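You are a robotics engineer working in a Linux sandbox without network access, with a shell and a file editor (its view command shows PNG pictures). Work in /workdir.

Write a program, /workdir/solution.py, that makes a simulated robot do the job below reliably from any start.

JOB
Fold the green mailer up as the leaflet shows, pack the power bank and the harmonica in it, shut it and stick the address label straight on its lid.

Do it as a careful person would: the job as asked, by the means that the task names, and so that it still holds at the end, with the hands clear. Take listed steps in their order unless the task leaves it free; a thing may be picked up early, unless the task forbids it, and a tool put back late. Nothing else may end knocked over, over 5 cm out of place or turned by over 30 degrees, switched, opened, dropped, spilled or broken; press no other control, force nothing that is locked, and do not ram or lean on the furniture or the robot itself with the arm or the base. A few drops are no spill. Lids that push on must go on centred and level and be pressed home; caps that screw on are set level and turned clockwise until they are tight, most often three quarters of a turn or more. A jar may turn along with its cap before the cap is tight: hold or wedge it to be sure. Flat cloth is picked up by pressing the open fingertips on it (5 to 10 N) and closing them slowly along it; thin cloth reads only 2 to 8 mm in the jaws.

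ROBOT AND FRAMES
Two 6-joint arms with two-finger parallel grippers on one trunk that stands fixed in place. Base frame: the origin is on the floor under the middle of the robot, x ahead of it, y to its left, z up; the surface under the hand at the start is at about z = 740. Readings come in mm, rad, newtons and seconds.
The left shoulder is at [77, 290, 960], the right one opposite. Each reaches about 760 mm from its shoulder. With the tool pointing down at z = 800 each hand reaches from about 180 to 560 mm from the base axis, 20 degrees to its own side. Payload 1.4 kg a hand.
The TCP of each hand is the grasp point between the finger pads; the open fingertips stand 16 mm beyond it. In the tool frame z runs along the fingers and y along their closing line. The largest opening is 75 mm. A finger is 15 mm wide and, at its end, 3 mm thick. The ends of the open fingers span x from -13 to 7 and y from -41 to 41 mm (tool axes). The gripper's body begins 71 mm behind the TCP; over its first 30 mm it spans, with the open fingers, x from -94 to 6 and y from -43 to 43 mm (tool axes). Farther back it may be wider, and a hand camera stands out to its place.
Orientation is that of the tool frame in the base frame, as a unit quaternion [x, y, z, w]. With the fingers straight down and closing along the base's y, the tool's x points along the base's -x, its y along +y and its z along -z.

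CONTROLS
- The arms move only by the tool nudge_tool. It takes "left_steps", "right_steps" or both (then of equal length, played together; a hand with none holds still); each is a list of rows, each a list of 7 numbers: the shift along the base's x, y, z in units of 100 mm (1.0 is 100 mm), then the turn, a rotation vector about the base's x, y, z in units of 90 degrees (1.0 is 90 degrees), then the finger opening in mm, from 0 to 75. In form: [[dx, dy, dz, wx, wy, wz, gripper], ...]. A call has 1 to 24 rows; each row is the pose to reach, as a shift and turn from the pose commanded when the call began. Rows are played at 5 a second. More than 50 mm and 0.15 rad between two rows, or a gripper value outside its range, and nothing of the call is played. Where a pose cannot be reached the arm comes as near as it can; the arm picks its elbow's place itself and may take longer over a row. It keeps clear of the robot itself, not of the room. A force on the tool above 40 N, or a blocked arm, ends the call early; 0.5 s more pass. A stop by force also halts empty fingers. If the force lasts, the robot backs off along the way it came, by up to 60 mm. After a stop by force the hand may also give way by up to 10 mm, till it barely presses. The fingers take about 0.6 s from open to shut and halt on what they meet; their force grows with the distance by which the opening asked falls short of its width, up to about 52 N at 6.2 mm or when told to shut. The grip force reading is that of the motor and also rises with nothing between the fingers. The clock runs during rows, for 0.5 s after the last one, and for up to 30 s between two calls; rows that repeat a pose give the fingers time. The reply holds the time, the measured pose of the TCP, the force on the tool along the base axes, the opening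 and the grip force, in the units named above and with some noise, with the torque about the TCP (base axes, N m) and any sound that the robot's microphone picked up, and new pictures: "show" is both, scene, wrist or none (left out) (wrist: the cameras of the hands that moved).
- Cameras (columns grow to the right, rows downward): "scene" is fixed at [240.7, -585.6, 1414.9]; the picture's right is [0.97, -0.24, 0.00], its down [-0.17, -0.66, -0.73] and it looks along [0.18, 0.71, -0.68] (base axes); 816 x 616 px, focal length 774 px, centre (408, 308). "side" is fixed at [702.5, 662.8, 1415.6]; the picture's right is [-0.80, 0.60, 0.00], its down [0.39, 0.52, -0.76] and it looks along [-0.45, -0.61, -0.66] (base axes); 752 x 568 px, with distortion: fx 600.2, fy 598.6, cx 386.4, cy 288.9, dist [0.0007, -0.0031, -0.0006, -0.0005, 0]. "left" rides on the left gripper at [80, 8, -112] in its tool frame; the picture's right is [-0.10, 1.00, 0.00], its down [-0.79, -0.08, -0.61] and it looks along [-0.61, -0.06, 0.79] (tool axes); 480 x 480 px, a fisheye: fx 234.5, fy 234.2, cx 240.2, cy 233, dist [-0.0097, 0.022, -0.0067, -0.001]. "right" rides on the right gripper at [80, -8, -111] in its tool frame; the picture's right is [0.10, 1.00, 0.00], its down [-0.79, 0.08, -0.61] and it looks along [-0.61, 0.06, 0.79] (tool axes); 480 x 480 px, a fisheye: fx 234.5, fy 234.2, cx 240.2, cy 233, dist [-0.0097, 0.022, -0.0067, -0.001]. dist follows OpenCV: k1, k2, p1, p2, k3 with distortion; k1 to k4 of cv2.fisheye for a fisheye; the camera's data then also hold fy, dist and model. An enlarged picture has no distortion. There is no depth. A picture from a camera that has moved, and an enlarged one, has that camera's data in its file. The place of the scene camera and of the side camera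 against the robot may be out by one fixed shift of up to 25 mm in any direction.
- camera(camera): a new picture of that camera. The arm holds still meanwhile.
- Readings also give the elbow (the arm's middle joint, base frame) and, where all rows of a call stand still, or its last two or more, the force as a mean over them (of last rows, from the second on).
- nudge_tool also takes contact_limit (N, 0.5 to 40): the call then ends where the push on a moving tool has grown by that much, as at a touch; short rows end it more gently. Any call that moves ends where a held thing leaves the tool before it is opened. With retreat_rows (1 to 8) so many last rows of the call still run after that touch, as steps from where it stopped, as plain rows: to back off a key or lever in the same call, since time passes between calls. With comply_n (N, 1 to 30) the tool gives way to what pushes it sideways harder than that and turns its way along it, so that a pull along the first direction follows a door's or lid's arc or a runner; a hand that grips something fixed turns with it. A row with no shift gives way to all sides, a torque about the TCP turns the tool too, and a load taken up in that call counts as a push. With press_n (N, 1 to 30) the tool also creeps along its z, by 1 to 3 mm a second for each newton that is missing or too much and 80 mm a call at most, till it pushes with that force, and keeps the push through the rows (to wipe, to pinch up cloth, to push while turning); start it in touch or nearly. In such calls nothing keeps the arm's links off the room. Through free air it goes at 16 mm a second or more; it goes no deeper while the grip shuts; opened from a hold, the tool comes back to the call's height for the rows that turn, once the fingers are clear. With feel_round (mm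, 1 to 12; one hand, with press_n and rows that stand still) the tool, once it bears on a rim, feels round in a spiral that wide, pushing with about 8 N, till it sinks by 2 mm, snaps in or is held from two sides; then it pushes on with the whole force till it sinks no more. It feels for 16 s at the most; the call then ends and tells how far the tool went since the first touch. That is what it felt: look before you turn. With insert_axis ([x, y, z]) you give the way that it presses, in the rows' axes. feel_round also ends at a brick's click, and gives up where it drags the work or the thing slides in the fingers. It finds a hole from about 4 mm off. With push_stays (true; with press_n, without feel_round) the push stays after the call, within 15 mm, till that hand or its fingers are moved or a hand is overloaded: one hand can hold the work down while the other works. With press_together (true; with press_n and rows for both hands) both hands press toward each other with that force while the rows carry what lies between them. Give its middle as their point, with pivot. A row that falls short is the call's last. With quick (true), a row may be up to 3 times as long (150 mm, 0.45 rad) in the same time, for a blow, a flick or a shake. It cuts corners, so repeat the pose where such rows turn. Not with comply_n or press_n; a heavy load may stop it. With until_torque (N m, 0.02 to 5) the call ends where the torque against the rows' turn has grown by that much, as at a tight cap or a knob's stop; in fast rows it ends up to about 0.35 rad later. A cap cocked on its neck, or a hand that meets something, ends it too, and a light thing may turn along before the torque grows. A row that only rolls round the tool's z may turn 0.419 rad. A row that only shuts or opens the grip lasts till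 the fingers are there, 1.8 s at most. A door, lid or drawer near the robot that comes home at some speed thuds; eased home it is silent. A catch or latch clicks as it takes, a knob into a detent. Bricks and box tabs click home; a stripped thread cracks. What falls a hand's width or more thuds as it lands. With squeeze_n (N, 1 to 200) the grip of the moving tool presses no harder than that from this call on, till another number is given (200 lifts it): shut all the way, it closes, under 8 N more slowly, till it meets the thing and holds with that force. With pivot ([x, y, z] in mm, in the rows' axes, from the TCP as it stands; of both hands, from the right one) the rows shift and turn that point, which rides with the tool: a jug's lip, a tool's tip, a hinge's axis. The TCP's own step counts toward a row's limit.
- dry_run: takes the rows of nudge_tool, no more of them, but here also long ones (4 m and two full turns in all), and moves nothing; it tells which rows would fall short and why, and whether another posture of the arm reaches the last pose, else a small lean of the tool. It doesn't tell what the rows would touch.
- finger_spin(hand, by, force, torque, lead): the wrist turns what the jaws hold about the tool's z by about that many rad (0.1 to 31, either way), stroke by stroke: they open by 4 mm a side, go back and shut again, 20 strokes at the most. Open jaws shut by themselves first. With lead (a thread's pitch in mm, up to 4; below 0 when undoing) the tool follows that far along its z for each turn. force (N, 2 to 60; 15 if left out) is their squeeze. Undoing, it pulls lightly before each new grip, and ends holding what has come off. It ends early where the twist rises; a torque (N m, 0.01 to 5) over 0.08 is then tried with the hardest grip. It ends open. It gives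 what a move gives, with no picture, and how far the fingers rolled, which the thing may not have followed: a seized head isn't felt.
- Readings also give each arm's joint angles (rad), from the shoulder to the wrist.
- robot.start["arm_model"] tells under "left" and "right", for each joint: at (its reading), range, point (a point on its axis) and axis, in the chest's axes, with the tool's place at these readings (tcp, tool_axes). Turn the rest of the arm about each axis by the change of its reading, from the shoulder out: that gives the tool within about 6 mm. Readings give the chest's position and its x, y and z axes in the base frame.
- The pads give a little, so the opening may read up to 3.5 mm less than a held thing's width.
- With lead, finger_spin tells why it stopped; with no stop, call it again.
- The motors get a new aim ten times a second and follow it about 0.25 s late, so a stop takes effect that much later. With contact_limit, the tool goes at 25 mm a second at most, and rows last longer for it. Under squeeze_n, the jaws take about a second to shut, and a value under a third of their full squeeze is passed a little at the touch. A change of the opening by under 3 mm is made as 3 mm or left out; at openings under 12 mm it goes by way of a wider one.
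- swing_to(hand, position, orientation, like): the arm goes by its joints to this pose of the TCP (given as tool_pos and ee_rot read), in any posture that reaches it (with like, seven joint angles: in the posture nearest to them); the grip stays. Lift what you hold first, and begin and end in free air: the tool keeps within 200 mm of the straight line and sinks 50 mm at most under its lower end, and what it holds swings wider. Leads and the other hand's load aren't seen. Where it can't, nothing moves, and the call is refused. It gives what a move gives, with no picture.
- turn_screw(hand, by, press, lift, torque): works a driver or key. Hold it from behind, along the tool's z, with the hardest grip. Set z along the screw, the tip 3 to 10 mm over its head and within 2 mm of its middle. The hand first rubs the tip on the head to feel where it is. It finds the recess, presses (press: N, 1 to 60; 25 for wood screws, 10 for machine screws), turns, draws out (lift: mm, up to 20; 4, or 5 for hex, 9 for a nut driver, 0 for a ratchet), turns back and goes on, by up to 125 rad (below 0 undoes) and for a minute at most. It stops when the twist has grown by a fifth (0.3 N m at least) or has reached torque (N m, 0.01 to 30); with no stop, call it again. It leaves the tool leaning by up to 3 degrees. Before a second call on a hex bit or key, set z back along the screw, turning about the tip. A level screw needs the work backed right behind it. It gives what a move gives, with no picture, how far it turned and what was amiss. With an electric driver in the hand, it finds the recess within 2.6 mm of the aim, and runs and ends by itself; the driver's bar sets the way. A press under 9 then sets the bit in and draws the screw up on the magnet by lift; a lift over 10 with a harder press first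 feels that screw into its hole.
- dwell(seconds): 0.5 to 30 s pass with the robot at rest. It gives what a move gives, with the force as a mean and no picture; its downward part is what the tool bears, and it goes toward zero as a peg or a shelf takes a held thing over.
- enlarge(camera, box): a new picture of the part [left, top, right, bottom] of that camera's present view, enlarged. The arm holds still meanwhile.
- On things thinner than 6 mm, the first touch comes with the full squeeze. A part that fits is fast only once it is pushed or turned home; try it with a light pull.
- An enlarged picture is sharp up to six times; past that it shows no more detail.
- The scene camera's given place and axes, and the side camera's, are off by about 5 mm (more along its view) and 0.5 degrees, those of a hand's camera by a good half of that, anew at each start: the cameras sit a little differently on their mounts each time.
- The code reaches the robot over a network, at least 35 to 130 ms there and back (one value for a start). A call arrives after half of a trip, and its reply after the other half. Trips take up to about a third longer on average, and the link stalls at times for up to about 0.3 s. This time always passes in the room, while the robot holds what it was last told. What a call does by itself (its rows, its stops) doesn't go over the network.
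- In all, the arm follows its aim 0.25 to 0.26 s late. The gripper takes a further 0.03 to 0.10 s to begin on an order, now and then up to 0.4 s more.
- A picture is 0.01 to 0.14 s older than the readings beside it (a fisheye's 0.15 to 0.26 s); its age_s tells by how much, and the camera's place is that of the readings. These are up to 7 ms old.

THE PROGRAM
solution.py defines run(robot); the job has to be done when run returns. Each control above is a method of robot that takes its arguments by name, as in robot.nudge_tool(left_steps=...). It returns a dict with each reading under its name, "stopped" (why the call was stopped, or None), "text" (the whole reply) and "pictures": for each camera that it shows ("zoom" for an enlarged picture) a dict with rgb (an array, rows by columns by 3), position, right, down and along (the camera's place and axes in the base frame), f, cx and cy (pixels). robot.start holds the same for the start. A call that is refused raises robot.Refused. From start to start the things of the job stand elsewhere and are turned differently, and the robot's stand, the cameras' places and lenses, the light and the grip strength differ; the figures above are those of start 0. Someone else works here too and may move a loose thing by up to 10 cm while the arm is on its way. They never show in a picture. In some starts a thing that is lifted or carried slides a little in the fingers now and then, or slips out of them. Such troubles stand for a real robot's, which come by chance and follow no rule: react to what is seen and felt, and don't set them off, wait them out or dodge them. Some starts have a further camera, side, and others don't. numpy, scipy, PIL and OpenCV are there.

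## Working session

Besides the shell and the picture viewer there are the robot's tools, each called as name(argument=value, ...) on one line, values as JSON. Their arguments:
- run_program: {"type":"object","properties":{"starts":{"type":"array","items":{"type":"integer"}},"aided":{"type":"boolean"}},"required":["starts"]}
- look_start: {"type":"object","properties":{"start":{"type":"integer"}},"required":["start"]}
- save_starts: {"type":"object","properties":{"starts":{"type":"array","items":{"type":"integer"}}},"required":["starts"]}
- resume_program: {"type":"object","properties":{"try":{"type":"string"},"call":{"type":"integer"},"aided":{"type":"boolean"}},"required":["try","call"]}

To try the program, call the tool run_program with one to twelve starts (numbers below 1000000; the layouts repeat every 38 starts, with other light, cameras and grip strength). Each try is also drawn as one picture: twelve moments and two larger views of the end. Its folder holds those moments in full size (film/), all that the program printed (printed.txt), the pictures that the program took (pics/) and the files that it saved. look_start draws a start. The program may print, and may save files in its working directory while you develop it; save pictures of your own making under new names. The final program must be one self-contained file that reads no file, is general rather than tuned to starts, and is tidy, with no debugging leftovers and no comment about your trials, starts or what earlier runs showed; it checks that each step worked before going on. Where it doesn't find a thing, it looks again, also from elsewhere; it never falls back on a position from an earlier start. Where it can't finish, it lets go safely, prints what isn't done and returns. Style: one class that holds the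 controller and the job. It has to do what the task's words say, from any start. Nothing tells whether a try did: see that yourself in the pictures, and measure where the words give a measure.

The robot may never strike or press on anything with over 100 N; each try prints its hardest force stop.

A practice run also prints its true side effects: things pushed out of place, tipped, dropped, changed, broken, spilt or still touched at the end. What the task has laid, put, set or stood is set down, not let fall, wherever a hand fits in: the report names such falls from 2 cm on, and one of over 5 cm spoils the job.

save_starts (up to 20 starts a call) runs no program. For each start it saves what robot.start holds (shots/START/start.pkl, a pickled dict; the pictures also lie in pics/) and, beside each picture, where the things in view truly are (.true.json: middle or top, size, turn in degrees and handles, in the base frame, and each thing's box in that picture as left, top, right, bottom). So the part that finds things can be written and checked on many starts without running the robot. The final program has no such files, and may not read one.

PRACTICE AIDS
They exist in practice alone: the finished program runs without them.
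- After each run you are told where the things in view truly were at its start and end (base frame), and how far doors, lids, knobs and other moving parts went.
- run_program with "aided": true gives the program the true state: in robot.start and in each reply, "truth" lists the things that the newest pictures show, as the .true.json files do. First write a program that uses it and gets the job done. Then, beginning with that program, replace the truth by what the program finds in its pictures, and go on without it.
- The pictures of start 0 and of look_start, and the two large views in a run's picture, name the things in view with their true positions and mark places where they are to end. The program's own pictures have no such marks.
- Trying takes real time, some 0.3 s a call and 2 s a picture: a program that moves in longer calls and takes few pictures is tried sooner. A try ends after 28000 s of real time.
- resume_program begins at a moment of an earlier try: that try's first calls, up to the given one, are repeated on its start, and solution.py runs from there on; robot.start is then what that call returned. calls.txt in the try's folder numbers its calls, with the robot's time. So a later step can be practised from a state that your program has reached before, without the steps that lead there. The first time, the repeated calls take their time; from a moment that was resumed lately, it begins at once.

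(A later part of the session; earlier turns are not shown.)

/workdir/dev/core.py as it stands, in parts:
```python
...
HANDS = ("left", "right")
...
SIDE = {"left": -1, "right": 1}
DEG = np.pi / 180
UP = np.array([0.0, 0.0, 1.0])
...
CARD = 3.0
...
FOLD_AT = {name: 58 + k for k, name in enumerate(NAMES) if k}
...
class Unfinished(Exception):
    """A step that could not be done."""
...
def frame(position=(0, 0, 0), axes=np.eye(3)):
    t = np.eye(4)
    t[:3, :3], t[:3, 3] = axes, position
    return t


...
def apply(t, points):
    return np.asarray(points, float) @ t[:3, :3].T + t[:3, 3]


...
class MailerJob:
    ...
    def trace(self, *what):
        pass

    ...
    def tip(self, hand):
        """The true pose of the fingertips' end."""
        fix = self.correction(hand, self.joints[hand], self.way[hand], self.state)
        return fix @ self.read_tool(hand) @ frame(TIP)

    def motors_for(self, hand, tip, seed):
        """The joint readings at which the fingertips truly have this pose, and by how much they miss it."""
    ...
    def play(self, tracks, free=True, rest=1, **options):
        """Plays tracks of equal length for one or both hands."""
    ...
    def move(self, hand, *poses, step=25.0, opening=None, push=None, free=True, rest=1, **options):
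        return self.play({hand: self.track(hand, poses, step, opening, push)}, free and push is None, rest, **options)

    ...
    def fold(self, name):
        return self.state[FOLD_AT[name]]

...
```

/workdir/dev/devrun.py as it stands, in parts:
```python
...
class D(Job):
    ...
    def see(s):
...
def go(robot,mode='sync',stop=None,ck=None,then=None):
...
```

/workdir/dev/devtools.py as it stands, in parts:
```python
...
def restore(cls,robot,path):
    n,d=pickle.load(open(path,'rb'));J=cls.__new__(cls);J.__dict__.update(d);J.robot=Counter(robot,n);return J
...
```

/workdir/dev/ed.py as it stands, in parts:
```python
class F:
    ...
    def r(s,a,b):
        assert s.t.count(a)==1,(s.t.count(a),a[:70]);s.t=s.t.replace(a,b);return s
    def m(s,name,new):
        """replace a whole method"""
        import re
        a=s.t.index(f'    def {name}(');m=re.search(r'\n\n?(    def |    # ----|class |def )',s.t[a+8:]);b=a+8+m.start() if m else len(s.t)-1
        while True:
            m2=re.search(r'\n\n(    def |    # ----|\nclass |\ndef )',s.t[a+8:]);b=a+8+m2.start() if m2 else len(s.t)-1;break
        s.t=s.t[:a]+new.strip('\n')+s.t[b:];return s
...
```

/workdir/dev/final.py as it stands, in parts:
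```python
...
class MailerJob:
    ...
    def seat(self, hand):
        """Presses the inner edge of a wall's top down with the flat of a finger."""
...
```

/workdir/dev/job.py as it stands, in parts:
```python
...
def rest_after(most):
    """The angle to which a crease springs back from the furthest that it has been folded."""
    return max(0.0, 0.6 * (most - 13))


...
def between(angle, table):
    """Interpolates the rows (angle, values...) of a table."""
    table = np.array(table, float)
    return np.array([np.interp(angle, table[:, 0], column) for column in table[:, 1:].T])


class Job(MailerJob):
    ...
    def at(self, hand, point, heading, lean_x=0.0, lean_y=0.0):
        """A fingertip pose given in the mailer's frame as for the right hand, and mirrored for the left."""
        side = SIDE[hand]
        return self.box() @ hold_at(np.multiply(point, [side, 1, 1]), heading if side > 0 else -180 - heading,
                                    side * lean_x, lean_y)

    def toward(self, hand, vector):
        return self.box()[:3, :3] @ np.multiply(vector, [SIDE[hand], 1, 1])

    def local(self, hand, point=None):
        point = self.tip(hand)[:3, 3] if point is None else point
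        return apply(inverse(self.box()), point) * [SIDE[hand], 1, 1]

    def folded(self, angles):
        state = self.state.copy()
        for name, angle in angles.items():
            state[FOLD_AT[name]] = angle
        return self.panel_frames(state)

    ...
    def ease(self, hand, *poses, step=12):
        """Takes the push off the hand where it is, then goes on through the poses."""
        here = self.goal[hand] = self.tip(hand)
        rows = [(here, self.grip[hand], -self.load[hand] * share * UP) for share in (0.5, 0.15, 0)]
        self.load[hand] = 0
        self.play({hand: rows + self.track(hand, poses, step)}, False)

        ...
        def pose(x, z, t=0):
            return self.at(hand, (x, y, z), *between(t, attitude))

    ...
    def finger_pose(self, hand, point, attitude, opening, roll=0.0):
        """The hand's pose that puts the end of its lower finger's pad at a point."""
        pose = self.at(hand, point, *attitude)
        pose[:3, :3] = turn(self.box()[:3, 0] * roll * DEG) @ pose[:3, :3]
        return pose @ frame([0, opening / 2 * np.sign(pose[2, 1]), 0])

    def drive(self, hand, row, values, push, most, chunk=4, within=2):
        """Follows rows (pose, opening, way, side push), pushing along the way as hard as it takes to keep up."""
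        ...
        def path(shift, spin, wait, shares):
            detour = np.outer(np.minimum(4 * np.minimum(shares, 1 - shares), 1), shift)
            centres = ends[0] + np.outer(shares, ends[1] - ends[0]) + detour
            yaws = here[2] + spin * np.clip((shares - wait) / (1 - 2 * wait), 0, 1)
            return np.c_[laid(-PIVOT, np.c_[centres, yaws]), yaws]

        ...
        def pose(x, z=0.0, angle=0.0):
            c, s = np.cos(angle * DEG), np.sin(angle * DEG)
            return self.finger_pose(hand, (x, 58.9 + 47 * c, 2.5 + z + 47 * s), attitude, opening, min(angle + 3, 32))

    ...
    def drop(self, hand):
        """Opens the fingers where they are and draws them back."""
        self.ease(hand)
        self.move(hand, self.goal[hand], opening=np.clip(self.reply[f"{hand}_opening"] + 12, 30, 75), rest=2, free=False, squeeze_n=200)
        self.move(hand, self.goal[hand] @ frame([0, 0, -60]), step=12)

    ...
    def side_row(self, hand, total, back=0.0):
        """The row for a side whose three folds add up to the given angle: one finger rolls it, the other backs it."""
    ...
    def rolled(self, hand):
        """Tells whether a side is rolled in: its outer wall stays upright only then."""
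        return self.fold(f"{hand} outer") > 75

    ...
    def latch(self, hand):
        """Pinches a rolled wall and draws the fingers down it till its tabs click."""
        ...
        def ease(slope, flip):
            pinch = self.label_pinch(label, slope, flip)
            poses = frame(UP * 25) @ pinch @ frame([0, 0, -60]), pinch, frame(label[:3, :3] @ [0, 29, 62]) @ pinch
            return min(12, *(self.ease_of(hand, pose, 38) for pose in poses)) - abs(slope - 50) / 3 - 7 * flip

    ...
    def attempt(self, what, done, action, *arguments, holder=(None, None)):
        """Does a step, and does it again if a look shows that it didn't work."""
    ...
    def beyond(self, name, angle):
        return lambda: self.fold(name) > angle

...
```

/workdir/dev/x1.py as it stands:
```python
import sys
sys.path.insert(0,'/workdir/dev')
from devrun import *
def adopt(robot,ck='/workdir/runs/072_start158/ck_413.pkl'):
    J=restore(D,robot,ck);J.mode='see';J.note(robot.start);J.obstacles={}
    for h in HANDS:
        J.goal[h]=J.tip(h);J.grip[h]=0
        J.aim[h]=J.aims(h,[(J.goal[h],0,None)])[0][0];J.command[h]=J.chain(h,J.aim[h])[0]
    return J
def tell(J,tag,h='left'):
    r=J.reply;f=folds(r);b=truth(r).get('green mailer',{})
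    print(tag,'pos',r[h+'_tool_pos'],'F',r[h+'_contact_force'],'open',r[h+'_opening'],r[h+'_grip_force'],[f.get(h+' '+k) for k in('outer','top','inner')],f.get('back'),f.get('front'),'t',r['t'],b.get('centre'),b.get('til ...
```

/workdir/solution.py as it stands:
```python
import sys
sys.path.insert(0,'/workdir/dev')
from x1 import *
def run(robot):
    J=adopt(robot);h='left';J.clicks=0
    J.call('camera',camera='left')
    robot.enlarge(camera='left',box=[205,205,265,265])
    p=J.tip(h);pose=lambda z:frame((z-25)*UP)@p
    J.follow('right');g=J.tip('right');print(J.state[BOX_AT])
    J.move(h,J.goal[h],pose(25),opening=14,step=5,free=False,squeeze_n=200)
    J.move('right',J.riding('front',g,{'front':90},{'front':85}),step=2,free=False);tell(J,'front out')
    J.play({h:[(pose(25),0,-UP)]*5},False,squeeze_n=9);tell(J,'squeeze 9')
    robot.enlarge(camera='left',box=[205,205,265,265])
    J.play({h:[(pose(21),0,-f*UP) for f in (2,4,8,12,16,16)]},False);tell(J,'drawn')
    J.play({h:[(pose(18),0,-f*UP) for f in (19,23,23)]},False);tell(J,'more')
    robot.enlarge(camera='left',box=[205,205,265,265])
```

```bash
cd /workdir; cp dev/final_078.py solution.py; cat dev/ed.py; sed -n 795,870p dev/job.py; grep -n "latched\|boxed = \|labelled = " dev/core.py dev/job.py; grep -n "def raise_back" -A18 dev/job.py; grep -n "def between" -A4 dev/*.py | head; sed -n 351,385p solution.py
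```

```text
class F:
    def __init__(s,p):s.p='/workdir/dev/'+p;s.t=open(s.p).read()
    def r(s,a,b):
        assert s.t.count(a)==1,(s.t.count(a),a[:70]);s.t=s.t.replace(a,b);return s
    def m(s,name,new):
        """replace a whole method"""
        import re
        a=s.t.index(f'    def {name}(');m=re.search(r'\n\n?(    def |    # ----|class |def )',s.t[a+8:]);b=a+8+m.start() if m else len(s.t)-1
        while True:
            m2=re.search(r'\n\n(    def |    # ----|\nclass |\ndef )',s.t[a+8:]);b=a+8+m2.start() if m2 else len(s.t)-1;break
        s.t=s.t[:a]+new.strip('\n')+s.t[b:];return s
    def w(s):open(s.p,'w').write(s.t)
    def rolled(self, hand):
        """Tells whether a side is rolled in: its outer wall stays upright only then."""
        return self.fold(f"{hand} outer") > 75

    def roll_side(self, hand):
        """Rolls a raised side over the ears and latches it."""
        row, first = functools.partial(self.side_row, hand), max(self.fold(f"{hand} outer") - 12, 8)
        parts = [FOLD_AT[f"{hand} {part}"] for part in ("outer", "top", "inner")]
        if not self.rolled(hand):
            self.move(hand, frame(UP * 70) @ row(first, 50)[0], row(first, 50)[0], opening=0)
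            self.move(hand, row(first)[0], step=12, rest=0)
            _, behind = self.drive(hand, row, np.arange(first, 262, 5), 1.0, 6)
            if behind > 22:
                self.ease(hand, frame(UP * 40) @ self.tip(hand))
                self.state[parts] = 48, 50, 10
                return
        else:
            self.move(hand, self.at(hand, (100, -6, 100), -90, 0, -24), opening=40)
            self.move(hand, self.at(hand, (100, -6, 40), -90, 0, -24), step=10)
        self.trace("rolled", hand)
        self.state[parts] = 90
        self.latch(hand)

    def latch(self, hand):
        """Pinches a rolled wall and draws the fingers down it till its tabs click."""
        def pose(z):
            return self.at(hand, (100, -6, z), -90, 0, -24)

        self.clicks = 0
        self.move(hand, pose(25), opening=14, push=-UP)
        for squeeze in (9, 12, 16):
            self.play({hand: [(pose(25), 0, -UP)] * 5}, False, squeeze_n=200)
            self.trace("pinched", hand, self.reply[f"{hand}_opening"], self.reply["t"])
            self.play({hand: [(pose(21), 0, -force * UP) for force in (2, 4, 8, 12, 16, 16)]}, False, squeeze_n=squeeze)
            self.load[hand] = 16
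            self.trace("drawn", hand, self.reply[f"{hand}_grip_force"], self.clicks)
            if self.clicks < 2:
                self.play({hand: [(pose(18), 0, -force * UP) for force in (19, 23, 23)]}, False)
                self.load[hand] = 23
                self.trace("drawn", hand, self.reply[f"{hand}_grip_force"], self.clicks)
            self.ease(hand)
            if self.clicks >= 2:
                break
            self.move(hand, self.goal[hand], pose(25), opening=13, step=5, free=False)
        self.latched[hand] += 1 + self.clicks
        self.move(hand, self.goal[hand], opening=30, rest=2, free=False, squeeze_n=200)
        self.move(hand, pose(85), step=15, rest=0)
        self.seat(hand)

    def seat(self, hand):
        """Presses the inner edge of a wall's top down with the flat of a finger."""
        def pose(z):
            return self.at(hand, (87, -12, z), -90, 58, -14)

        self.move(hand, pose(85), opening=0)
        self.move(hand, pose(63), step=6, rest=0)
        self.play({hand: [(pose(60), 0, self.toward(hand, [-0.1 * f, 0, -f])) for f in (3, 7, 12, 17, 21, 21)]}, False)
        self.load[hand] = 21
        self.trace("seated", hand)
        self.ease(hand, pose(80))

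    def follow(self, hand):
        """Takes the mailer's place from the hand that holds its front wall."""
        box = self.tip(hand) @ inverse(self.front_grip(hand, 89)) @ self.box()
        yaw = np.arctan2(box[1, 0], box[0, 0]) / DEG
        pinch = apply(inverse(self.box()), self.front_grip(hand, 89)[:3, 3])
        self.state[BOX_AT] = [*(self.tip(hand)[:3, 3] - turn(yaw * DEG * UP) @ pinch)[:2], yaw]

    def pack(self, name):
        """Lays a thing in the mailer."""
        x, y, heading, lean = PACKING[name]
        self.put_aside(name, drawn([laid(rectangle(-130, 130, -90, 110), self.state[BOX_AT])]))
        hand, _ = self.fetch(name, [lean])
        pose = self.grasp([*laid(np.array([x, y]), self.state[BOX_AT]), self.state[58] - 90 - SIDE[hand] * (heading + 90)], lean, TABLE + CARD + 1)

        def beside(out, front, up):
dev/core.py:343:        self.latched, self.boxed, self.labelled = dict.fromkeys(HANDS, 0), False, False
dev/job.py:839:        self.latched[hand] += 1 + self.clicks
dev/job.py:1115:        self.labelled = cover > -0.3
dev/job.py:1260:            self.attempt(f"latch the {hand} side", lambda: self.rolled(hand) and self.latched[hand] > 1, self.roll_side, hand, holder=holder)
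dev/job.py:1264:        self.boxed = True
724:    def raise_back(self, hand):
725-        """Sets the back wall upright by one of its ears."""
726-        name = f"{hand} back ear"
727-
728-        def pose(wall, ear):
729-            return self.riding(name, self.at(hand, (99.9, 22, 28), -90, 0, -47), {"back": 90, name: 90}, {"back": wall, name: ear})
730-
731-        self.take(hand, pose(self.fold("back"), self.fold(name)))
732-        self.move(hand, *[pose(angle, 88) for angle in np.linspace(self.fold("back"), 92, 4)], step=5, push=-3 * UP)
733-        self.trace("back up", hand)
734-        self.move(hand, pose(87, 88), step=5, free=False)
735-        self.drop(hand)
736-        self.state[FOLD_AT["back"]] = rest_after(self.most["back"])
737-
738-    def straighten_wing(self, hand):
739-        """Bends a wing back into the plane of the lid, which leans forward meanwhile to keep the wrist in its range."""
740-        names, grip = ("back", "lid", f"{hand} wing"), self.at(hand, (121, 58.9, 126), 0, 38, 0)
741-
742-        def pose(angles):
dev/final.py:342:def between(angle, table):
dev/final.py-343-    """Interpolates the rows (angle, values...) of a table."""
dev/final.py-344-    table = np.array(table, float)
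dev/final.py-345-    return np.array([np.interp(angle, table[:, 0], column) for column in table[:, 1:].T])
dev/final.py-346-
--
dev/final_071.py:336:def between(angle, table):
dev/final_071.py-337-    """Interpolates the rows (angle, values...) of a table."""
dev/final_071.py-338-    table = np.array(table, float)
dev/final_071.py-339-    return np.array([np.interp(angle, table[:, 0], column) for column in table[:, 1:].T])
    def __init__(self, robot):
        self.robot = robot
        self.reply = robot.start
        self.model, self.joints, self.command, self.aim, self.way = {}, {}, {}, {}, {}
        self.lag, self.lag_spread, self.grip, self.goal = {}, {}, {}, {}
        self.load, self.clicks = dict.fromkeys(HANDS, 0.0), 0
        chest = np.array(robot.start["chest position"])
        for hand in HANDS:
            m = robot.start["arm_model"][hand]
            axes = Rotation.from_matrix(np.array(m["tool_axes"]).T).as_matrix()
            self.model[hand] = dict(at=np.array(m["at"])[JOINTS], range=np.array(m["range"])[JOINTS],
                                    point=np.array(m["point"])[JOINTS] + chest, axis=unit(m["axis"])[JOINTS],
                                    tool=frame(np.array(m["tcp"]) + chest, axes))
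            self.way[hand] = np.zeros(6)
            self.lag[hand] = np.stack([np.zeros(6), FRICTION], 1)
            self.lag_spread[hand] = np.array([np.diag([0.3 * f, 0.3 * f]) ** 2 for f in FRICTION])
            self.grip[hand] = robot.start[f"{hand}_opening"]
        self.state = np.r_[ARM_MEAN, ARM_MEAN, np.zeros(STATES - 56)]
        self.spread = np.diag(np.r_[ARM_SPREAD, ARM_SPREAD, 30, 30, 8, np.full(STATES - 59, 0.05)] ** 2)
        self.note(robot.start)
        for hand in HANDS:
            self.command[hand], self.aim[hand] = self.read_tool(hand), self.joints[hand]
            self.goal[hand] = self.tip(hand)
        # The room: the views of the flat blank, maps of the table, and what stands and lies on it.
        self.views, self.table_colour, self.table, self.behind, self.rear = [], {}, None, None, None
        self.obstacles, self.places, self.rise = {}, {}, 0.0
        # The plan: where each stage is done, the cells that this takes up, and the hand that starts.
        self.sites, self.home, self.needed, self.first = {}, None, None, None
        # The work so far: the estimate at the last look, the furthest fold of each crease, and what the hands hold.
        self.seen, self.most = self.state.copy(), dict.fromkeys(NAMES, 0.0)
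        self.holder, self.carried = (None, None), {}
        self.latched, self.boxed, self.labelled = dict.fromkeys(HANDS, 0), False, False

    # ---- the arms
```

```bash
cd /workdir/dev; grep -n "set the back wall upright" job.py; python - <<'EOF'
from ed import F
F('core.py').r('''self.latched, self.boxed, self.labelled = dict.fromkeys(HANDS, 0), False, False''','''self.latched = dict.fromkeys(HANDS, 0)
        self.squared, self.boxed, self.labelled = False, False, False''').w()
j=F('job.py')
j.r('''        """Sets the back wall upright by one of its ears."""''','''        """Sets the back wall upright by one of its ears, which would prop a side up if the wall leaned back."""''')
j.r('''        self.drop(hand)
        self.state[FOLD_AT["back"]] = rest_after(self.most["back"])
''','''        self.drop(hand)
        self.state[FOLD_AT["back"]], self.squared = rest_after(self.most["back"]), True
''')
j.r('''self.attempt("set the back wall upright", self.beyond("back", 80), self.raise_back''','''self.attempt("set the back wall upright", lambda: self.squared and self.fold("back") > 80, self.raise_back''')
j.r('''    def carry(self, place, height):''','''    def curl_row(self, hand, angle, back=0.0):
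        """The row for a side that has sprung back into a curl: one finger sets it up, the other stays over it."""
        outer = self.folded({f"{hand} outer": angle})[f"{hand} outer"]
        opening, *attitude = between(angle, [(45, 72, -90, 48, -10), (65, 62, -90, 42, -12), (90, 52, -90, 22, -15)])
        pad = self.local(hand, apply(outer, [147 * SIDE[hand], -6, -CARD / 2]))
        return self.finger_pose(hand, pad, attitude, opening) @ frame([0, 0, -back]), opening, outer[:3, 2], 0

    def carry(self, place, height):''')
j.m('roll_side','''
    def roll_side(self, hand):
        """Rolls a raised side over the ears and latches it."""
        parts = [FOLD_AT[f"{hand} {part}"] for part in ("outer", "top", "inner")]
        if not self.rolled(hand):
            side, curl = functools.partial(self.side_row, hand), functools.partial(self.curl_row, hand)
            row, first = curl if self.latched[hand] else side, max(self.fold(f"{hand} outer") - 12, 8)
            self.move(hand, frame(UP * 70) @ row(first, 50)[0], row(first, 50)[0], opening=row(first)[1])
            self.move(hand, row(first)[0], step=12, rest=0)
            if row is curl:
                self.trace("at curl", hand)
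                self.drive(hand, curl, np.arange(first, 90, 4), 1.0, 4)
                self.trace("curl up", hand)
                first = 220
                self.move(hand, side(first)[0], opening=side(first)[1], step=5, free=False, rest=0)
                self.trace("joined", hand)
            _, behind = self.drive(hand, side, np.arange(first, 262, 5), 1.0, 6)
            if behind > 22:
                self.ease(hand, frame(UP * 40) @ self.tip(hand))
                self.state[parts] = 48, 50, 10
                return
        else:
            self.move(hand, self.at(hand, (100, -6, 100), -90, 0, -24), opening=40)
            self.move(hand, self.at(hand, (100, -6, 40), -90, 0, -24), step=10)
        self.trace("rolled", hand)
        self.state[parts] = 90
        self.latch(hand)
''')
j.r('''        for squeeze in (9, 12, 16):
            self.play({hand: [(pose(25), 0, -UP)] * 5}, False, squeeze_n=200)''','''        for pinch, squeeze in ((200, 9), (9, 9), (200, 12), (12, 12), (200, 16)):
            self.play({hand: [(pose(25), 0, -UP)] * 5}, False, squeeze_n=pinch)''')
j.w()
EOF
python - <<'EOF'
import sys;sys.path.insert(0,'/workdir/dev')
import pickle,numpy as np
from devrun import *
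class R:
    class Refused(Exception):pass
    start={}
J=restore(D,R(),'/workdir/runs/072_start158/ck_413.pkl')
for h in HANDS:
    for t in (8,13,20,45,60):print(h,t,J.side_row(h,t)[1],end=';')
    print()
    q=J.joints[h]
    for a,b in((30,50),(30,0),(45,0),(65,0),(88,0)):
        p,o,w,_=J.curl_row(h,a,b);q,miss=J.motors_for(h,p,q)
        ends=[J.local(h,apply(p,[0,s*o/2,0])) for s in(-1,1)]
        print(h,a,b,o,ends,round(miss,1),(q/DEG).round())
    p,o,*_=J.side_row(h,220);print([J.local(h,apply(p,[0,s*o/2,0])) for s in(-1,1)])
EOF
```

```text
1259:            self.attempt("set the back wall upright", self.beyond("back", 80), self.raise_back, hand, holder=holder)
left 8 0.0;left 13 0.0;left 20 0.0;left 45 0.0;left 60 0.0;
left 30 50 72.0 [array([130.6, -18.7, 108.1]), array([178.9, -13.7,  54.8])] 0.0 [  3.0  22.0 127.0   6.0  44.0   8.0]
left 30 0 72.0 [array([ 93.7, -11.0,  75.3]), array([141.9,  -6.0,  22.1])] 0.0 [ 10.0  29.0 128.0  -8.0  46.0  17.0]
left 45 0 72.0 [array([ 87.0, -11.0,  84.6]), array([135.3,  -6.0,  31.3])] 0.0 [ 11.0  27.0 128.0  -7.0  46.0  19.0]
left 65 0 62.0 [array([ 77.0, -10.5,  81.6]), array([123.1,  -6.0,  40.5])] 0.0 [ 15.0  24.0 128.0  -7.0  54.0  22.0]
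left 88 0 52.8 [array([57.9, -8.7, 66.0]), array([106.3,  -6.0,  45.1])] 0.0 [ 27.0  22.0 123.0   3.0  77.0  28.0]
[array([63.3, -6.0, 33.6]), array([105.0,  -6.0,  33.6])]
right 8 0.0;right 13 0.0;right 20 0.0;right 45 0.0;right 60 0.0;
right 30 50 72.0 [array([178.9, -13.7,  54.8]), array([130.6, -18.7, 108.1])] 0.0 [  2.0  29.0 118.0  19.0  43.0   5.0]
right 30 0 72.0 [array([141.9,  -6.0,  22.1]), array([ 93.7, -11.0,  75.3])] 0.0 [  7.0  35.0 118.0   6.0  45.0  13.0]
right 45 0 72.0 [array([135.3,  -6.0,  31.3]), array([ 87.0, -11.0,  84.6])] 0.0 [  8.0  33.0 118.0   7.0  45.0  15.0]
right 65 0 62.0 [array([123.1,  -6.0,  40.5]), array([ 77.0, -10.5,  81.6])] 0.0 [ 12.0  30.0 119.0   7.0  53.0  18.0]
right 88 0 52.8 [array([106.3,  -6.0,  45.1]), array([57.9, -8.7, 66.0])] 0.0 [ 23.0  28.0 114.0  15.0  75.0  24.0]
[array([105.0,  -6.0,  33.6]), array([63.3, -6.0, 33.6])]
```

```bash
cd /workdir; cat > solution.py <<'EOF'
import sys
sys.path.insert(0,'/workdir/dev')
from devrun import *
def then(J):
    J.squared=True;h='left'
    def fake(hand):
        pose=lambda z:J.at(hand,(100,-6,z),-90,0,-24)
        J.latched[hand]+=1
        J.move(hand,J.goal[hand],opening=30,rest=2,free=False,squeeze_n=200)
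        J.move(hand,pose(85),step=15,rest=0)
        J.seat(hand)
    J.latch=fake;J.roll_side(h);J.see();del J.latch
    J.attempt("latch the left side",lambda:J.rolled(h) and J.latched[h]>1,J.roll_side,h,holder=('right','front'))
def run(robot):
    go(robot,'see',ck='/workdir/runs/072_start158/ck_413.pkl',then=then);print(open('log.txt').read())
EOF
```

```text
(no output)
```

resume_program(try="072_start158", call=413, aided=true)

```text
start 158: the program ran to its end; ended at 881 s after 80 calls; force stops 0; side effects: parcel front is still touched; parcel left front ear is still touched; parcel left side is still touched; parcel left inner is still touched; parcel left dust is still touched; parcel left roll is still touched; picture: runs/087_start158/film.png
truly, at the start (base frame, mm): green mailer middle [305.0, -2.0, 741.0], turned -74.0 degrees; power bank middle [417.0, 313.0, 749.0], turned -159.0 degrees; green mailer inside top [309.0, -1.0, 743.0], turned -74.0 degrees; harmonica middle [224.0, 297.0, 749.0], turned -160.0 degrees; address label middle [389.0, -367.0, 815.0], turned -118.0 degrees; green mailer right outer wall middle [342.0, -129.0, 741.0], turned to -0.0 degrees (shut 90.0, open 0.0); green mailer left wall top middle [258.0, 156.0, 741.0], turned to 0.0 degrees (shut 90.0, open 0.0); green mailer left outer wall middle [268.0, 125.0, 741.0], turned to -0.0 degrees (shut 90.0, open 0.0); green mailer left inner wall middle [249.0, 187.0, 741.0], turned to 0.0 degrees (shut 90.0, open 0.0); green mailer left back ear middle [353.0, 143.0, 741.0], turned to 0.0 degrees (shut 90.0, open 0.0); green mailer right wall top middle [351.0, -160.0, 741.0], turned to 0.0 degrees (shut 90.0, open 0.0); green mailer right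 front ear middle [257.0, -147.0, 741.0], turned to -0.0 degrees (shut 90.0, open 0.0); green mailer right inner wall middle [360.0, -191.0, 741.0], turned to 0.0 degrees (shut 90.0, open 0.0); green mailer right back ear middle [424.0, -99.0, 741.0], turned to 0.0 degrees (shut 90.0, open 0.0); green mailer front wall middle [221.0, -27.0, 741.0], turned to 0.0 degrees (shut 90.0, open 0.0); green mailer left front ear middle [186.0, 94.0, 741.0], turned to -0.0 degrees (shut 90.0, open 0.0)
truly, at the end (base frame, mm): green mailer middle [452.0, 108.0, 835.0], turned -86.0 degrees; power bank middle [346.0, 429.0, 749.0], turned -135.0 degrees; green mailer inside top [455.0, 107.0, 837.0], turned -86.0 degrees; harmonica middle [329.0, 555.0, 749.0], turned -136.0 degrees; address label middle [389.0, -367.0, 815.0], turned -118.0 degrees; green mailer left front ear middle [407.0, 188.0, 895.0], turned to 87.5 degrees (shut 90.0, open 0.0); green mailer left outer wall middle [440.0, 216.0, 906.0], turned to 28.9 degrees (shut 90.0, open 0.0); green mailer left inner wall middle [432.0, 208.0, 931.0], turned to 136.2 degrees (shut 90.0, open 0.0); green mailer left wall top middle [434.0, 234.0, 932.0], turned to -7.4 degrees (shut 90.0, open 0.0); green mailer right front ear middle [420.0, 11.0, 802.0], turned to 90.7 degrees (shut 90.0, open 0.0); green mailer left back ear middle [471.0, 183.0, 917.0], turned to 84.3 degrees (shut 90.0, open 0.0); green mailer front wall middle [388.0, 100.0, 843.0], turned to 92.3 degrees (shut 90.0, open 0.0); green mailer right outer wall middle [457.0, -11.0, 781.0], turned to 16.5 degrees (shut 90.0, open 0.0); green mailer right back ear middle [483.0, 2.0, 822.0], turned to 85.8 degrees (shut 90.0, open 0.0); green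 mailer right wall top middle [456.0, -43.0, 774.0], turned to 1.3 degrees (shut 90.0, open 0.0); green mailer left lid wing middle [479.0, 149.0, 1004.0], turned to -4.1 degrees (shut 90.0, open 0.0)
truly, parts that move: green mailer right outer wall turns from 90 (shut) to 0 (open) degrees: -0 at the start, -0 to 35.4 on the way, 16.5 at the end; green mailer left wall top turns from 90 (shut) to 0 (open) degrees: 0 at the start, -7.4 to 99.2 on the way, -7.4 at the end; green mailer left outer wall turns from 90 (shut) to 0 (open) degrees: -0 at the start, -5.1 to 90.4 on the way, 28.9 at the end; green mailer left inner wall turns from 90 (shut) to 0 (open) degrees: 0 at the start, 0 to 138 on the way, 136.2 at the end; green mailer left back ear turns from 90 (shut) to 0 (open) degrees: 0 at the start, -47.2 to 167.8 on the way, 84.3 at the end; green mailer right wall top turns from 90 (shut) to 0 (open) degrees: 0 at the start, -0.1 to 4.8 on the way, 1.3 at the end; green mailer right front ear turns from 90 (shut) to 0 (open) degrees: -0 at the start, -69 to 172 on the way, 90.7 at the end; green mailer right inner wall turns from 90 (shut) to 0 (open) degrees: 0 at the start, 0 to 0.1 on the way, -0 at the end
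7] {Linner:117,Louter:82,Ltop:3,Lwing:-3,back:84} box(-1, 11, 0, 0)
     240 8.84 2.74 err [-2.4  0.8  8.8] {Linner:118,Louter:81,Ltop:3,Lwing:-3,back:84} box(-1, 11, 0, 0)
     240 8.4 4.33 err [-2.3  0.8  8.4] {Linner:118,Louter:81,Ltop:3,Lwing:-3,back:84} box(-1, 11, 0, 0)
     240 7.45 5.85 err [-2.3  0.5  7.5] {Linner:118,Louter:80,Ltop:3,Lwing:-3,back:84} box(-1, 11, 0, 0)
     240 7.46 6.0 err [-2.2  0.1  7.5] {Linner:118,Louter:80,Ltop:3,Lwing:-3,back:84} box(-1, 11, 0, 0)
     260 12.11 6.0 err [-8.5  0.5 12.1] {Linner:118,Louter:80,Ltop:3,Lwing:-3,back:84} box(-1, 11, 0, 0)
#456 rolled err [-8.5  0.5 12.1] {Linner:118,Louter:80,Ltop:3,Lwing:-3,back:84} box(-1, 11, 0, 0)
#458 pinched 52.7 813.7 err [-10.1   1.2   7.8] {Linner:118,Louter:80,Ltop:3,Lwing:-3,back:84} box(-1, 11, 0, 0)
#459 drawn 6.5 0 err [-15.3  -6.9 -12.1] {Louter:81,Linner:114,Ltop:11,Lwing:-3} box(-1, 11, 0, 0)
#460 drawn 7.3 0 err [-14.3  -7.6  -9.0] {Louter:81,Linner:113,Ltop:13,Lwing:-3} box(-2, 10, 0, 0)
#463 pinched 49.3 823.1 err [-12.6  -2.7  -7.5] {Louter:81,Linner:111,Ltop:15,Lwing:-3,lid:3} box(-2, 10, 0, 3)
#464 drawn 6.6 0 err [-13.0  -9.9 -10.4] {Louter:82,Linner:112,Ltop:15,Lwing:-3,lid:2} box(-3, 10, 0, 2)
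#465 drawn 5.3 0 err [-13.5 -10.7  -8.8] {Louter:82,Linner:112,Ltop:16,Lwing:-3,lid:2} box(-3, 9, 0, 2)
#468 pinched 44.6 832.0 err [-12.4  -3.1 -10.0] {Linner:131,Ltop:-4} box(-4, 10, 0, 3)
#469 drawn 14.5 0 err [-11.8 -11.5 -13.7] {Louter:84,Linner:126,Ltop:3} box(-5, 9, 0, 2)
#470 drawn 13.9 0 err [-12.3 -10.3 -11.0] {Linner:125,Ltop:4} box(-5, 9, 1, 2)
#473 pinched 44.3 840.9 err [ -9.3  -5.5 -11.8] {Linner:121,Ltop:11} box(-6, 9, 1, 4)
#474 drawn 10.2 0 err [ -8.5 -12.5 -13.6] {Linner:121,Ltop:11} box(-8, 7, 1, 3)
#475 drawn 7.7 0 err [ -7.3 -13.7 -12.6] {Linner:122,Ltop:11} box(-8, 7, 1, 3)
#478 pinched 40.0 849.9 err [ -5.8  -5.0 -13.4] {Linner:138,Ltop:-2} box(-9, 8, 1, 4)
#479 drawn 19.1 0 err [ -6.0 -14.1 -16.9] {Linner:132,Ltop:5} box(-9, 8, 1, 4)
#480 drawn 18.0 0 err [ -5.3 -13.3 -14.2] {Linner:132,Ltop:5} box(-9, 7, 1, 4)
#487 seated err [ 22.4   6.9 -36.8] {Louter:56,Linner:110,Ltop:9,Lwing:-4,lid:2} box(-26, 21, 0, 3)
#493 see [440.5  38.6 -96.1] moved [44.9 41.5 -5.8] {front:110,back:98,Rbackear:84,Rinner:2,Lfrontear:78,Lbackear:-48,Louter:80,Lwing:-4} 0.62 [28, 16] ERR [ 13.5 -46.4 -19.6] TRUE{'left front ear': 88, 'left outer': 30, 'left inner': 128, 'left top': -2, 'left back ear': 82, 'front': 92, 'left wing': -21, 'back': 75}
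END 493 881.0
```

```bash
cd /workdir; head -48 runs/087_start158/log.txt | cut -c1-200
```

```text
     33.44 -3.41 1.0 err [-3.4 -0.0  1.8] {Ltop:2,Louter:37,Lwing:-3} box(-1, 11, 0, 0)
     58.44 -1.92 0.39 err [-1.7 -0.8  0.9] {Linner:4,Ltop:5,Louter:55,Lwing:-3} box(-1, 11, 0, 0)
     78.44 1.41 0.04 err [ 1.3 -2.9 -0.9] {Linner:5,Ltop:6,Lwing:-3,Louter:72} box(-1, 11, 0, 0)
     98.44 -0.1 0.29 err [-0.4 -1.4  2.3] {Linner:5,Ltop:5,Lwing:-3} box(-1, 11, 0, 0)
     118.44 3.04 0.28 err [ 0.9 -1.4  4.7] {Linner:13,Ltop:15,Lwing:-3} box(-1, 11, 0, 0)
     138.44 3.41 0.82 err [-0.7 -0.7  5.1] {Linner:14,Ltop:35,Lwing:-3} box(-1, 11, 0, 0)
     158.44 0.93 1.44 err [-3.1 -2.3  2.2] {Linner:14,Ltop:58,Lwing:-3} box(-1, 11, 0, 0)
     178.44 2.04 1.6 err [-3.7 -2.2  2.1] {Linner:12,Ltop:78,Lwing:-3} box(-1, 11, 0, 0)
     198.44 1.91 1.97 err [-5.4 -0.8  1.9] {Linner:11,Lwing:-3} box(-1, 11, 0, 0)
     218.44 4.66 2.32 err [-1.6  1.2  4.7] {Linner:24,Ltop:99,Lwing:-3} box(-1, 11, 0, 0)
     238.44 4.24 3.15 err [-1.0  1.6  4.2] {Linner:46,Ltop:99,Lwing:-3} box(-1, 11, 0, 0)
     258.44 6.14 3.92 err [-3.7  0.8  6.1] {Linner:68,Lwing:-3} box(-1, 11, 0, 0)
     258.44 5.48 5.02 err [-3.4  0.6  5.5] {Linner:68,Lwing:-3} box(-1, 11, 0, 0)
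     258.44 5.17 6.0 err [-3.7  0.2  5.2] {Linner:69,Lwing:-3} box(-1, 11, 0, 0)
#429 rolled err [-3.7  0.2  5.2] {Linner:69,Lwing:-3} box(-1, 11, 0, 0)
#434 seated err [  6.1  -6.2 -23.2] {Linner:52,Louter:11,Ltop:79,Lwing:-3} box(-1, 11, 0, 0)
#440 see [395.6  -2.9 -90.3] moved [ 0.8  0.3 -0.2] {Rbackear:84,Rinner:2,Lfrontear:82,Louter:28,Ltop:32,Linner:60,Lwing:-4} 0.94 [150, 147] ERR [-10.4  -0.9  -0.3] TRUE{'left inner': 36, 'left top': 
#440 t789 STEP latch the left side
#442 at curl err [1.1 1.2 0.7] {Linner:36,Ltop:55,Louter:29,Lwing:-3} box(-1, 11, 0, 0)
     32.21 0.4 1.0 err [-1.9  1.6 -1.7] {Linner:36,Ltop:55,Louter:34,Lwing:-3} box(-1, 11, 0, 0)
     52.21 0.52 1.07 err [-1.7  0.2 -3.1] {Linner:36,Ltop:55,Louter:50,Lwing:-3} box(-1, 11, 0, 0)
     72.21 7.68 1.16 err [ 5.7  1.0 -7.5] {Linner:66,Ltop:36,Louter:56,Lwing:-3} box(-1, 11, 0, 0)
     72.21 7.81 2.55 err [ 5.6  0.9 -8.2] {Linner:66,Ltop:35,Louter:57,Lwing:-3} box(-1, 11, 0, 0)
     72.21 6.65 3.95 err [ 4.5  0.7 -7.6] {Linner:66,Ltop:35,Louter:57,Lwing:-3} box(-1, 11, 0, 0)
     72.21 5.89 4.0 err [ 4.0  1.6 -6.8] {Linner:66,Ltop:35,Louter:57,Lwing:-3} box(-1, 11, 0, 0)
     88.21 6.44 4.0 err [ 6.2  1.8 -6.5] {Linner:109,Ltop:-6,Louter:70,Lwing:-3,back:84} box(-1, 11, 0, 0)
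#449 curl up err [ 6.2  1.8 -6.5] {Linner:109,Ltop:-6,Louter:70,Lwing:-3,back:84} box(-1, 11, 0, 0)
#450 joined err [ 3.1 -0.1  5.4] {Linner:114,Ltop:5,Louter:80,Lwing:-3,back:84,lid:3} box(-1, 11, 0, 3)
     240 9.68 1.0 err [-3.3  1.7  9.7] {Linner:117,Louter:82,Ltop:3,Lwing:-3,back:84} box(-1, 11, 0, 0)
     240 8.84 2.74 err [-2.4  0.8  8.8] {Linner:118,Louter:81,Ltop:3,Lwing:-3,back:84} box(-1, 11, 0, 0)
     240 8.4 4.33 err [-2.3  0.8  8.4] {Linner:118,Louter:81,Ltop:3,Lwing:-3,back:84} box(-1, 11, 0, 0)
     240 7.45 5.85 err [-2.3  0.5  7.5] {Linner:118,Louter:80,Ltop:3,Lwing:-3,back:84} box(-1, 11, 0, 0)
     240 7.46 6.0 err [-2.2  0.1  7.5] {Linner:118,Louter:80,Ltop:3,Lwing:-3,back:84} box(-1, 11, 0, 0)
     260 12.11 6.0 err [-8.5  0.5 12.1] {Linner:118,Louter:80,Ltop:3,Lwing:-3,back:84} box(-1, 11, 0, 0)
#456 rolled err [-8.5  0.5 12.1] {Linner:118,Louter:80,Ltop:3,Lwing:-3,back:84} box(-1, 11, 0, 0)
#458 pinched 52.7 813.7 err [-10.1   1.2   7.8] {Linner:118,Louter:80,Ltop:3,Lwing:-3,back:84} box(-1, 11, 0, 0)
#459 drawn 6.5 0 err [-15.3  -6.9 -12.1] {Louter:81,Linner:114,Ltop:11,Lwing:-3} box(-1, 11, 0, 0)
#460 drawn 7.3 0 err [-14.3  -7.6  -9.0] {Louter:81,Linner:113,Ltop:13,Lwing:-3} box(-2, 10, 0, 0)
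#463 pinched 49.3 823.1 err [-12.6  -2.7  -7.5] {Louter:81,Linner:111,Ltop:15,Lwing:-3,lid:3} box(-2, 10, 0, 3)
#464 drawn 6.6 0 err [-13.0  -9.9 -10.4] {Louter:82,Linner:112,Ltop:15,Lwing:-3,lid:2} box(-3, 10, 0, 2)
#465 drawn 5.3 0 err [-13.5 -10.7  -8.8] {Louter:82,Linner:112,Ltop:16,Lwing:-3,lid:2} box(-3, 9, 0, 2)
#468 pinched 44.6 832.0 err [-12.4  -3.1 -10.0] {Linner:131,Ltop:-4} box(-4, 10, 0, 3)
#469 drawn 14.5 0 err [-11.8 -11.5 -13.7] {Louter:84,Linner:126,Ltop:3} box(-5, 9, 0, 2)
#470 drawn 13.9 0 err [-12.3 -10.3 -11.0] {Linner:125,Ltop:4} box(-5, 9, 1, 2)
#473 pinched 44.3 840.9 err [ -9.3  -5.5 -11.8] {Linner:121,Ltop:11} box(-6, 9, 1, 4)
#474 drawn 10.2 0 err [ -8.5 -12.5 -13.6] {Linner:121,Ltop:11} box(-8, 7, 1, 3)
#475 drawn 7.7 0 err [ -7.3 -13.7 -12.6] {Linner:122,Ltop:11} box(-8, 7, 1, 3)
#478 pinched 40.0 849.9 err [ -5.8  -5.0 -13.4] {Linner:138,Ltop:-2} box(-9, 8, 1, 4)
```

```bash
cd /workdir/dev; grep -n "self.most" core.py job.py | cut -c1-170; python - <<'EOF'
from ed import F
F('core.py').r('''self.latched = dict.fromkeys(HANDS, 0)
''','''self.latched, self.curled = dict.fromkeys(HANDS, 0), set()
''').w()
j=F('job.py')
j.m('curl_row','''
    def curl_row(self, hand, angle, back=0.0):
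        """The row for a side that has sprung back into a curl, by the angle of its outer wall."""
        frames = self.folded({f"{hand} outer": angle, f"{hand} top": 55, f"{hand} inner": 60})
        opening, *attitude = between(angle, [(20, 62, -90, 52, -10), (45, 52, -90, 45, -10), (90, 46, -90, 0, -24)])
        point = self.local(hand, apply(frames[f"{hand} inner"], [208 * SIDE[hand], -6, -CARD / 2]))
        return self.astride(hand, point, attitude, opening, back), opening, frames[f"{hand} outer"][:3, 2], 0
''')
j.r('''        pose = self.at(hand, (x, y, max(z, 6)), *attitude)
        pose = pose @ frame([0, opening / 2 * np.sign(pose[:3, 1] @ self.toward(hand, [1, 0, 0])), -back])
''','''        pose = self.astride(hand, (x, y, max(z, 6)), attitude, opening, back)
''')
j.r('''    def side_row(self, hand, total, back=0.0):''','''    def astride(self, hand, point, attitude, opening, back):
        """The hand's pose that puts the end of its inner finger at a point, or so far back from it."""
        pose = self.at(hand, point, *attitude)
        return pose @ frame([0, opening / 2 * np.sign(pose[:3, 1] @ self.toward(hand, [1, 0, 0])), -back])

    def side_row(self, hand, total, back=0.0):''')
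j.r('curl if self.latched[hand] else side','curl if hand in self.curled else side')
j.r('''                first = 220
                self.move(hand, side(first)[0], opening=side(first)[1], step=5, free=False, rest=0)
                self.trace("joined", hand)
''','''                first = 220
''')
j.r('''        self.state[parts] = 90
        self.latch(hand)''','''        self.state[parts] = 90
        self.curled.add(hand)
        self.latch(hand)''')
j.r('''            self.trace("pinched", hand, self.reply[f"{hand}_opening"], self.reply["t"])
            self.play({hand: [(pose(21)''','''            self.trace("pinched", hand, self.reply[f"{hand}_opening"], self.reply["t"])
            if self.reply[f"{hand}_opening"] > 35:
                raise Unfinished(f"the {hand} side is not folded down")
            self.play({hand: [(pose(21)''')
j.w()
EOF
cd ..; sed -i "s/J.squared=True;h='left'/J.squared=True;J.curled=set();h='left'/; s/print(open('log.txt').read())/print(open('log.txt').read()[1300:])/" solution.py
```

```text
core.py:341:        self.seen, self.most = self.state.copy(), dict.fromkeys(NAMES, 0.0)
job.py:64:        self.most[name] = max(self.most[name], angle)
job.py:65:        self.state[FOLD_AT[name]] = rest_after(self.most[name])
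job.py:736:        self.state[FOLD_AT["back"]], self.squared = rest_after(self.most["back"]), True
```

resume_program(try="072_start158", call=413, aided=true)

```text
start 158: the program ran to its end; ended at 828 s after 51 calls; force stops 0; side effects: parcel front is still touched; picture: runs/088_start158/film.png
truly, at the start (base frame, mm): green mailer middle [305.0, -2.0, 741.0], turned -74.0 degrees; power bank middle [417.0, 313.0, 749.0], turned -159.0 degrees; green mailer inside top [309.0, -1.0, 743.0], turned -74.0 degrees; harmonica middle [224.0, 297.0, 749.0], turned -160.0 degrees; address label middle [389.0, -367.0, 815.0], turned -118.0 degrees; green mailer right outer wall middle [342.0, -129.0, 741.0], turned to -0.0 degrees (shut 90.0, open 0.0); green mailer left wall top middle [258.0, 156.0, 741.0], turned to 0.0 degrees (shut 90.0, open 0.0); green mailer left outer wall middle [268.0, 125.0, 741.0], turned to -0.0 degrees (shut 90.0, open 0.0); green mailer left inner wall middle [249.0, 187.0, 741.0], turned to 0.0 degrees (shut 90.0, open 0.0); green mailer left back ear middle [353.0, 143.0, 741.0], turned to 0.0 degrees (shut 90.0, open 0.0); green mailer right wall top middle [351.0, -160.0, 741.0], turned to 0.0 degrees (shut 90.0, open 0.0); green mailer right front ear middle [257.0, -147.0, 741.0], turned to -0.0 degrees (shut 90.0, open 0.0); green mailer right inner wall middle [360.0, -191.0, 741.0], turned to 0.0 degrees (shut 90.0, open 0.0); green mailer right back ear middle [424.0, -99.0, 741.0], turned to 0.0 degrees (shut 90.0, open 0.0); green mailer front wall middle [221.0, -27.0, 741.0], turned to 0.0 degrees (shut 90.0, open 0.0); green mailer left front ear middle [186.0, 94.0, 741.0], turned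 to -0.0 degrees (shut 90.0, open 0.0)
truly, at the end (base frame, mm): green mailer middle [416.0, -6.0, 742.0], turned -93.0 degrees; power bank middle [346.0, 429.0, 749.0], turned -135.0 degrees; green mailer inside top [420.0, -6.0, 743.0], turned -93.0 degrees; harmonica middle [329.0, 555.0, 749.0], turned -136.0 degrees; address label middle [389.0, -367.0, 815.0], turned -118.0 degrees; green mailer right front ear middle [377.0, -104.0, 770.0], turned to 90.8 degrees (shut 90.0, open 0.0); green mailer front wall middle [357.0, -3.0, 770.0], turned to 88.1 degrees (shut 90.0, open 0.0); green mailer right outer wall middle [409.0, -138.0, 742.0], turned to 0.6 degrees (shut 90.0, open 0.0); green mailer right back ear middle [445.0, -109.0, 770.0], turned to 86.4 degrees (shut 90.0, open 0.0); green mailer right wall top middle [407.0, -171.0, 742.0], turned to 0.2 degrees (shut 90.0, open 0.0); green mailer back wall middle [476.0, -10.0, 771.0], turned to 88.0 degrees (shut 90.0, open 0.0); green mailer right lid wing middle [473.0, -123.0, 858.0], turned to 1.1 degrees (shut 90.0, open 0.0); green mailer right inner wall middle [405.0, -203.0, 743.0], turned to -0.0 degrees (shut 90.0, open 0.0); green mailer lid middle [480.0, -10.0, 857.0], turned to -0.8 degrees (shut 90.0, open 0.0); green mailer left front ear middle [388.0, 96.0, 770.0], turned to 89.5 degrees (shut 90.0, open 0.0); green mailer left inner wall middle [422.0, 90.0, 771.0], turned to 87.5 degrees (shut 90.0, open 0.0)
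truly, parts that move: green mailer right outer wall turns from 90 (shut) to 0 (open) degrees: -0 at the start, -0 to 0.6 on the way, 0.6 at the end; green mailer left wall top turns from 90 (shut) to 0 (open) degrees: 0 at the start, 0 to 99.5 on the way, 91.8 at the end; green mailer left outer wall turns from 90 (shut) to 0 (open) degrees: -0 at the start, -0 to 90.4 on the way, 89.5 at the end; green mailer left inner wall turns from 90 (shut) to 0 (open) degrees: 0 at the start, 0 to 110 on the way, 87.5 at the end; green mailer left back ear turns from 90 (shut) to 0 (open) degrees: 0 at the start, 0 to 90.1 on the way, 89.5 at the end; green mailer right wall top turns from 90 (shut) to 0 (open) degrees: 0 at the start, 0 to 0.2 on the way, 0.2 at the end; green mailer right front ear turns from 90 (shut) to 0 (open) degrees: -0 at the start, -0 to 90.9 on the way, 90.8 at the end; green mailer right inner wall turns from 90 (shut) to 0 (open) degrees: 0 at the start, 0 to 0 on the way, -0 at the end
x(-1, 11, 0, 0)
#430 rolled err [-3.2 -0.7  5.0] {Linner:72,Lwing:-3} box(-1, 11, 0, 0)
#435 seated err [ 0.4 -5.6 -8.2] {Linner:52,Ltop:72,Louter:38,Lwing:-3} box(-1, 11, 0, 0)
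#441 see [395.7  -2.7 -90.4] moved [ 0.9  0.5 -0.3] {tuck:2,Rbackear:84,Rinner:2,Lbackear:104,Louter:43,Ltop:30,Linner:62,Lwing:-5} 0.94 [150, 143] ERR [-10.3  -0.7  -0.4] TRUE{'left top': 55, 'left inner': 38}
#441 t790 STEP latch the left side
#443 at curl err [-0.5 -2.1  2.1] {Ltop:64,Linner:41,Louter:46,Lwing:-3} box(-1, 11, 0, 0)
     47.19 -1.68 1.0 err [-0.0  2.2  2.4] {Ltop:66,Linner:43,Louter:55,Lwing:-2} box(-1, 11, -1, 0)
     67.19 -9.06 0.7 err [-7.4  5.8  5.7] {Linner:44,Ltop:67,Louter:67,Lwing:5,back:84} box(6, 19, -5, 0)
     87.19 -3.54 0.0 err [-3.3  5.2  4.5] {Ltop:70,Linner:46,Louter:83,Lwing:5} box(6, 19, -5, 0)
#446 curl up err [-3.3  5.2  4.5] {Ltop:70,Linner:46,Louter:83,Lwing:5} box(6, 19, -5, 0)
     240 6.02 1.0 err [-6.6  4.5  6.0] {Linner:57,Lwing:5} box(6, 19, -5, 0)
     240 3.86 2.08 err [-7.6  3.8  3.9] {Linner:57,Lwing:5} box(6, 19, -5, 0)
     260 6.33 2.78 err [-8.0  2.7  6.3] {Linner:81,Ltop:84,Lwing:5} box(6, 19, -5, 0)
     260 5.95 3.92 err [-7.3  2.1  5.9] {Linner:81,Ltop:84,Lwing:5} box(6, 19, -5, 0)
     260 5.69 4.99 err [-7.8  2.0  5.7] {Linner:81,Ltop:84,Lwing:5} box(6, 19, -5, 0)
     260 5.3 6.0 err [-8.2  1.4  5.3] {Linner:81,Ltop:84,Lwing:5} box(6, 19, -5, 0)
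#452 rolled err [-8.2  1.4  5.3] {Linner:81,Ltop:84,Lwing:5} box(6, 19, -5, 0)
#454 pinched 8.7 810.6 err [-2.9  2.0  2.2] {Linner:110,Ltop:70,Lwing:5} box(3, 21, -3, 0)
#455 t813 SOUND heard: click, click
#455 drawn 12.4 2 err [-3.3 -6.3 -5.9] {Linner:100,Ltop:81,Lwing:5} box(3, 21, -3, 0)
#461 seated err [-0.1 -7.4 -9.4] {Lwing:5} box(3, 21, -3, 0)
#464 see [406.1  -7.6 -93.1] moved [10.4 -5.0 -2.8] {Rbackear:84,Rinner:2,Lbackear:103} 0.94 [137] ERR [-9.9 -1.6 -0.2] 
END 464 828.2
```

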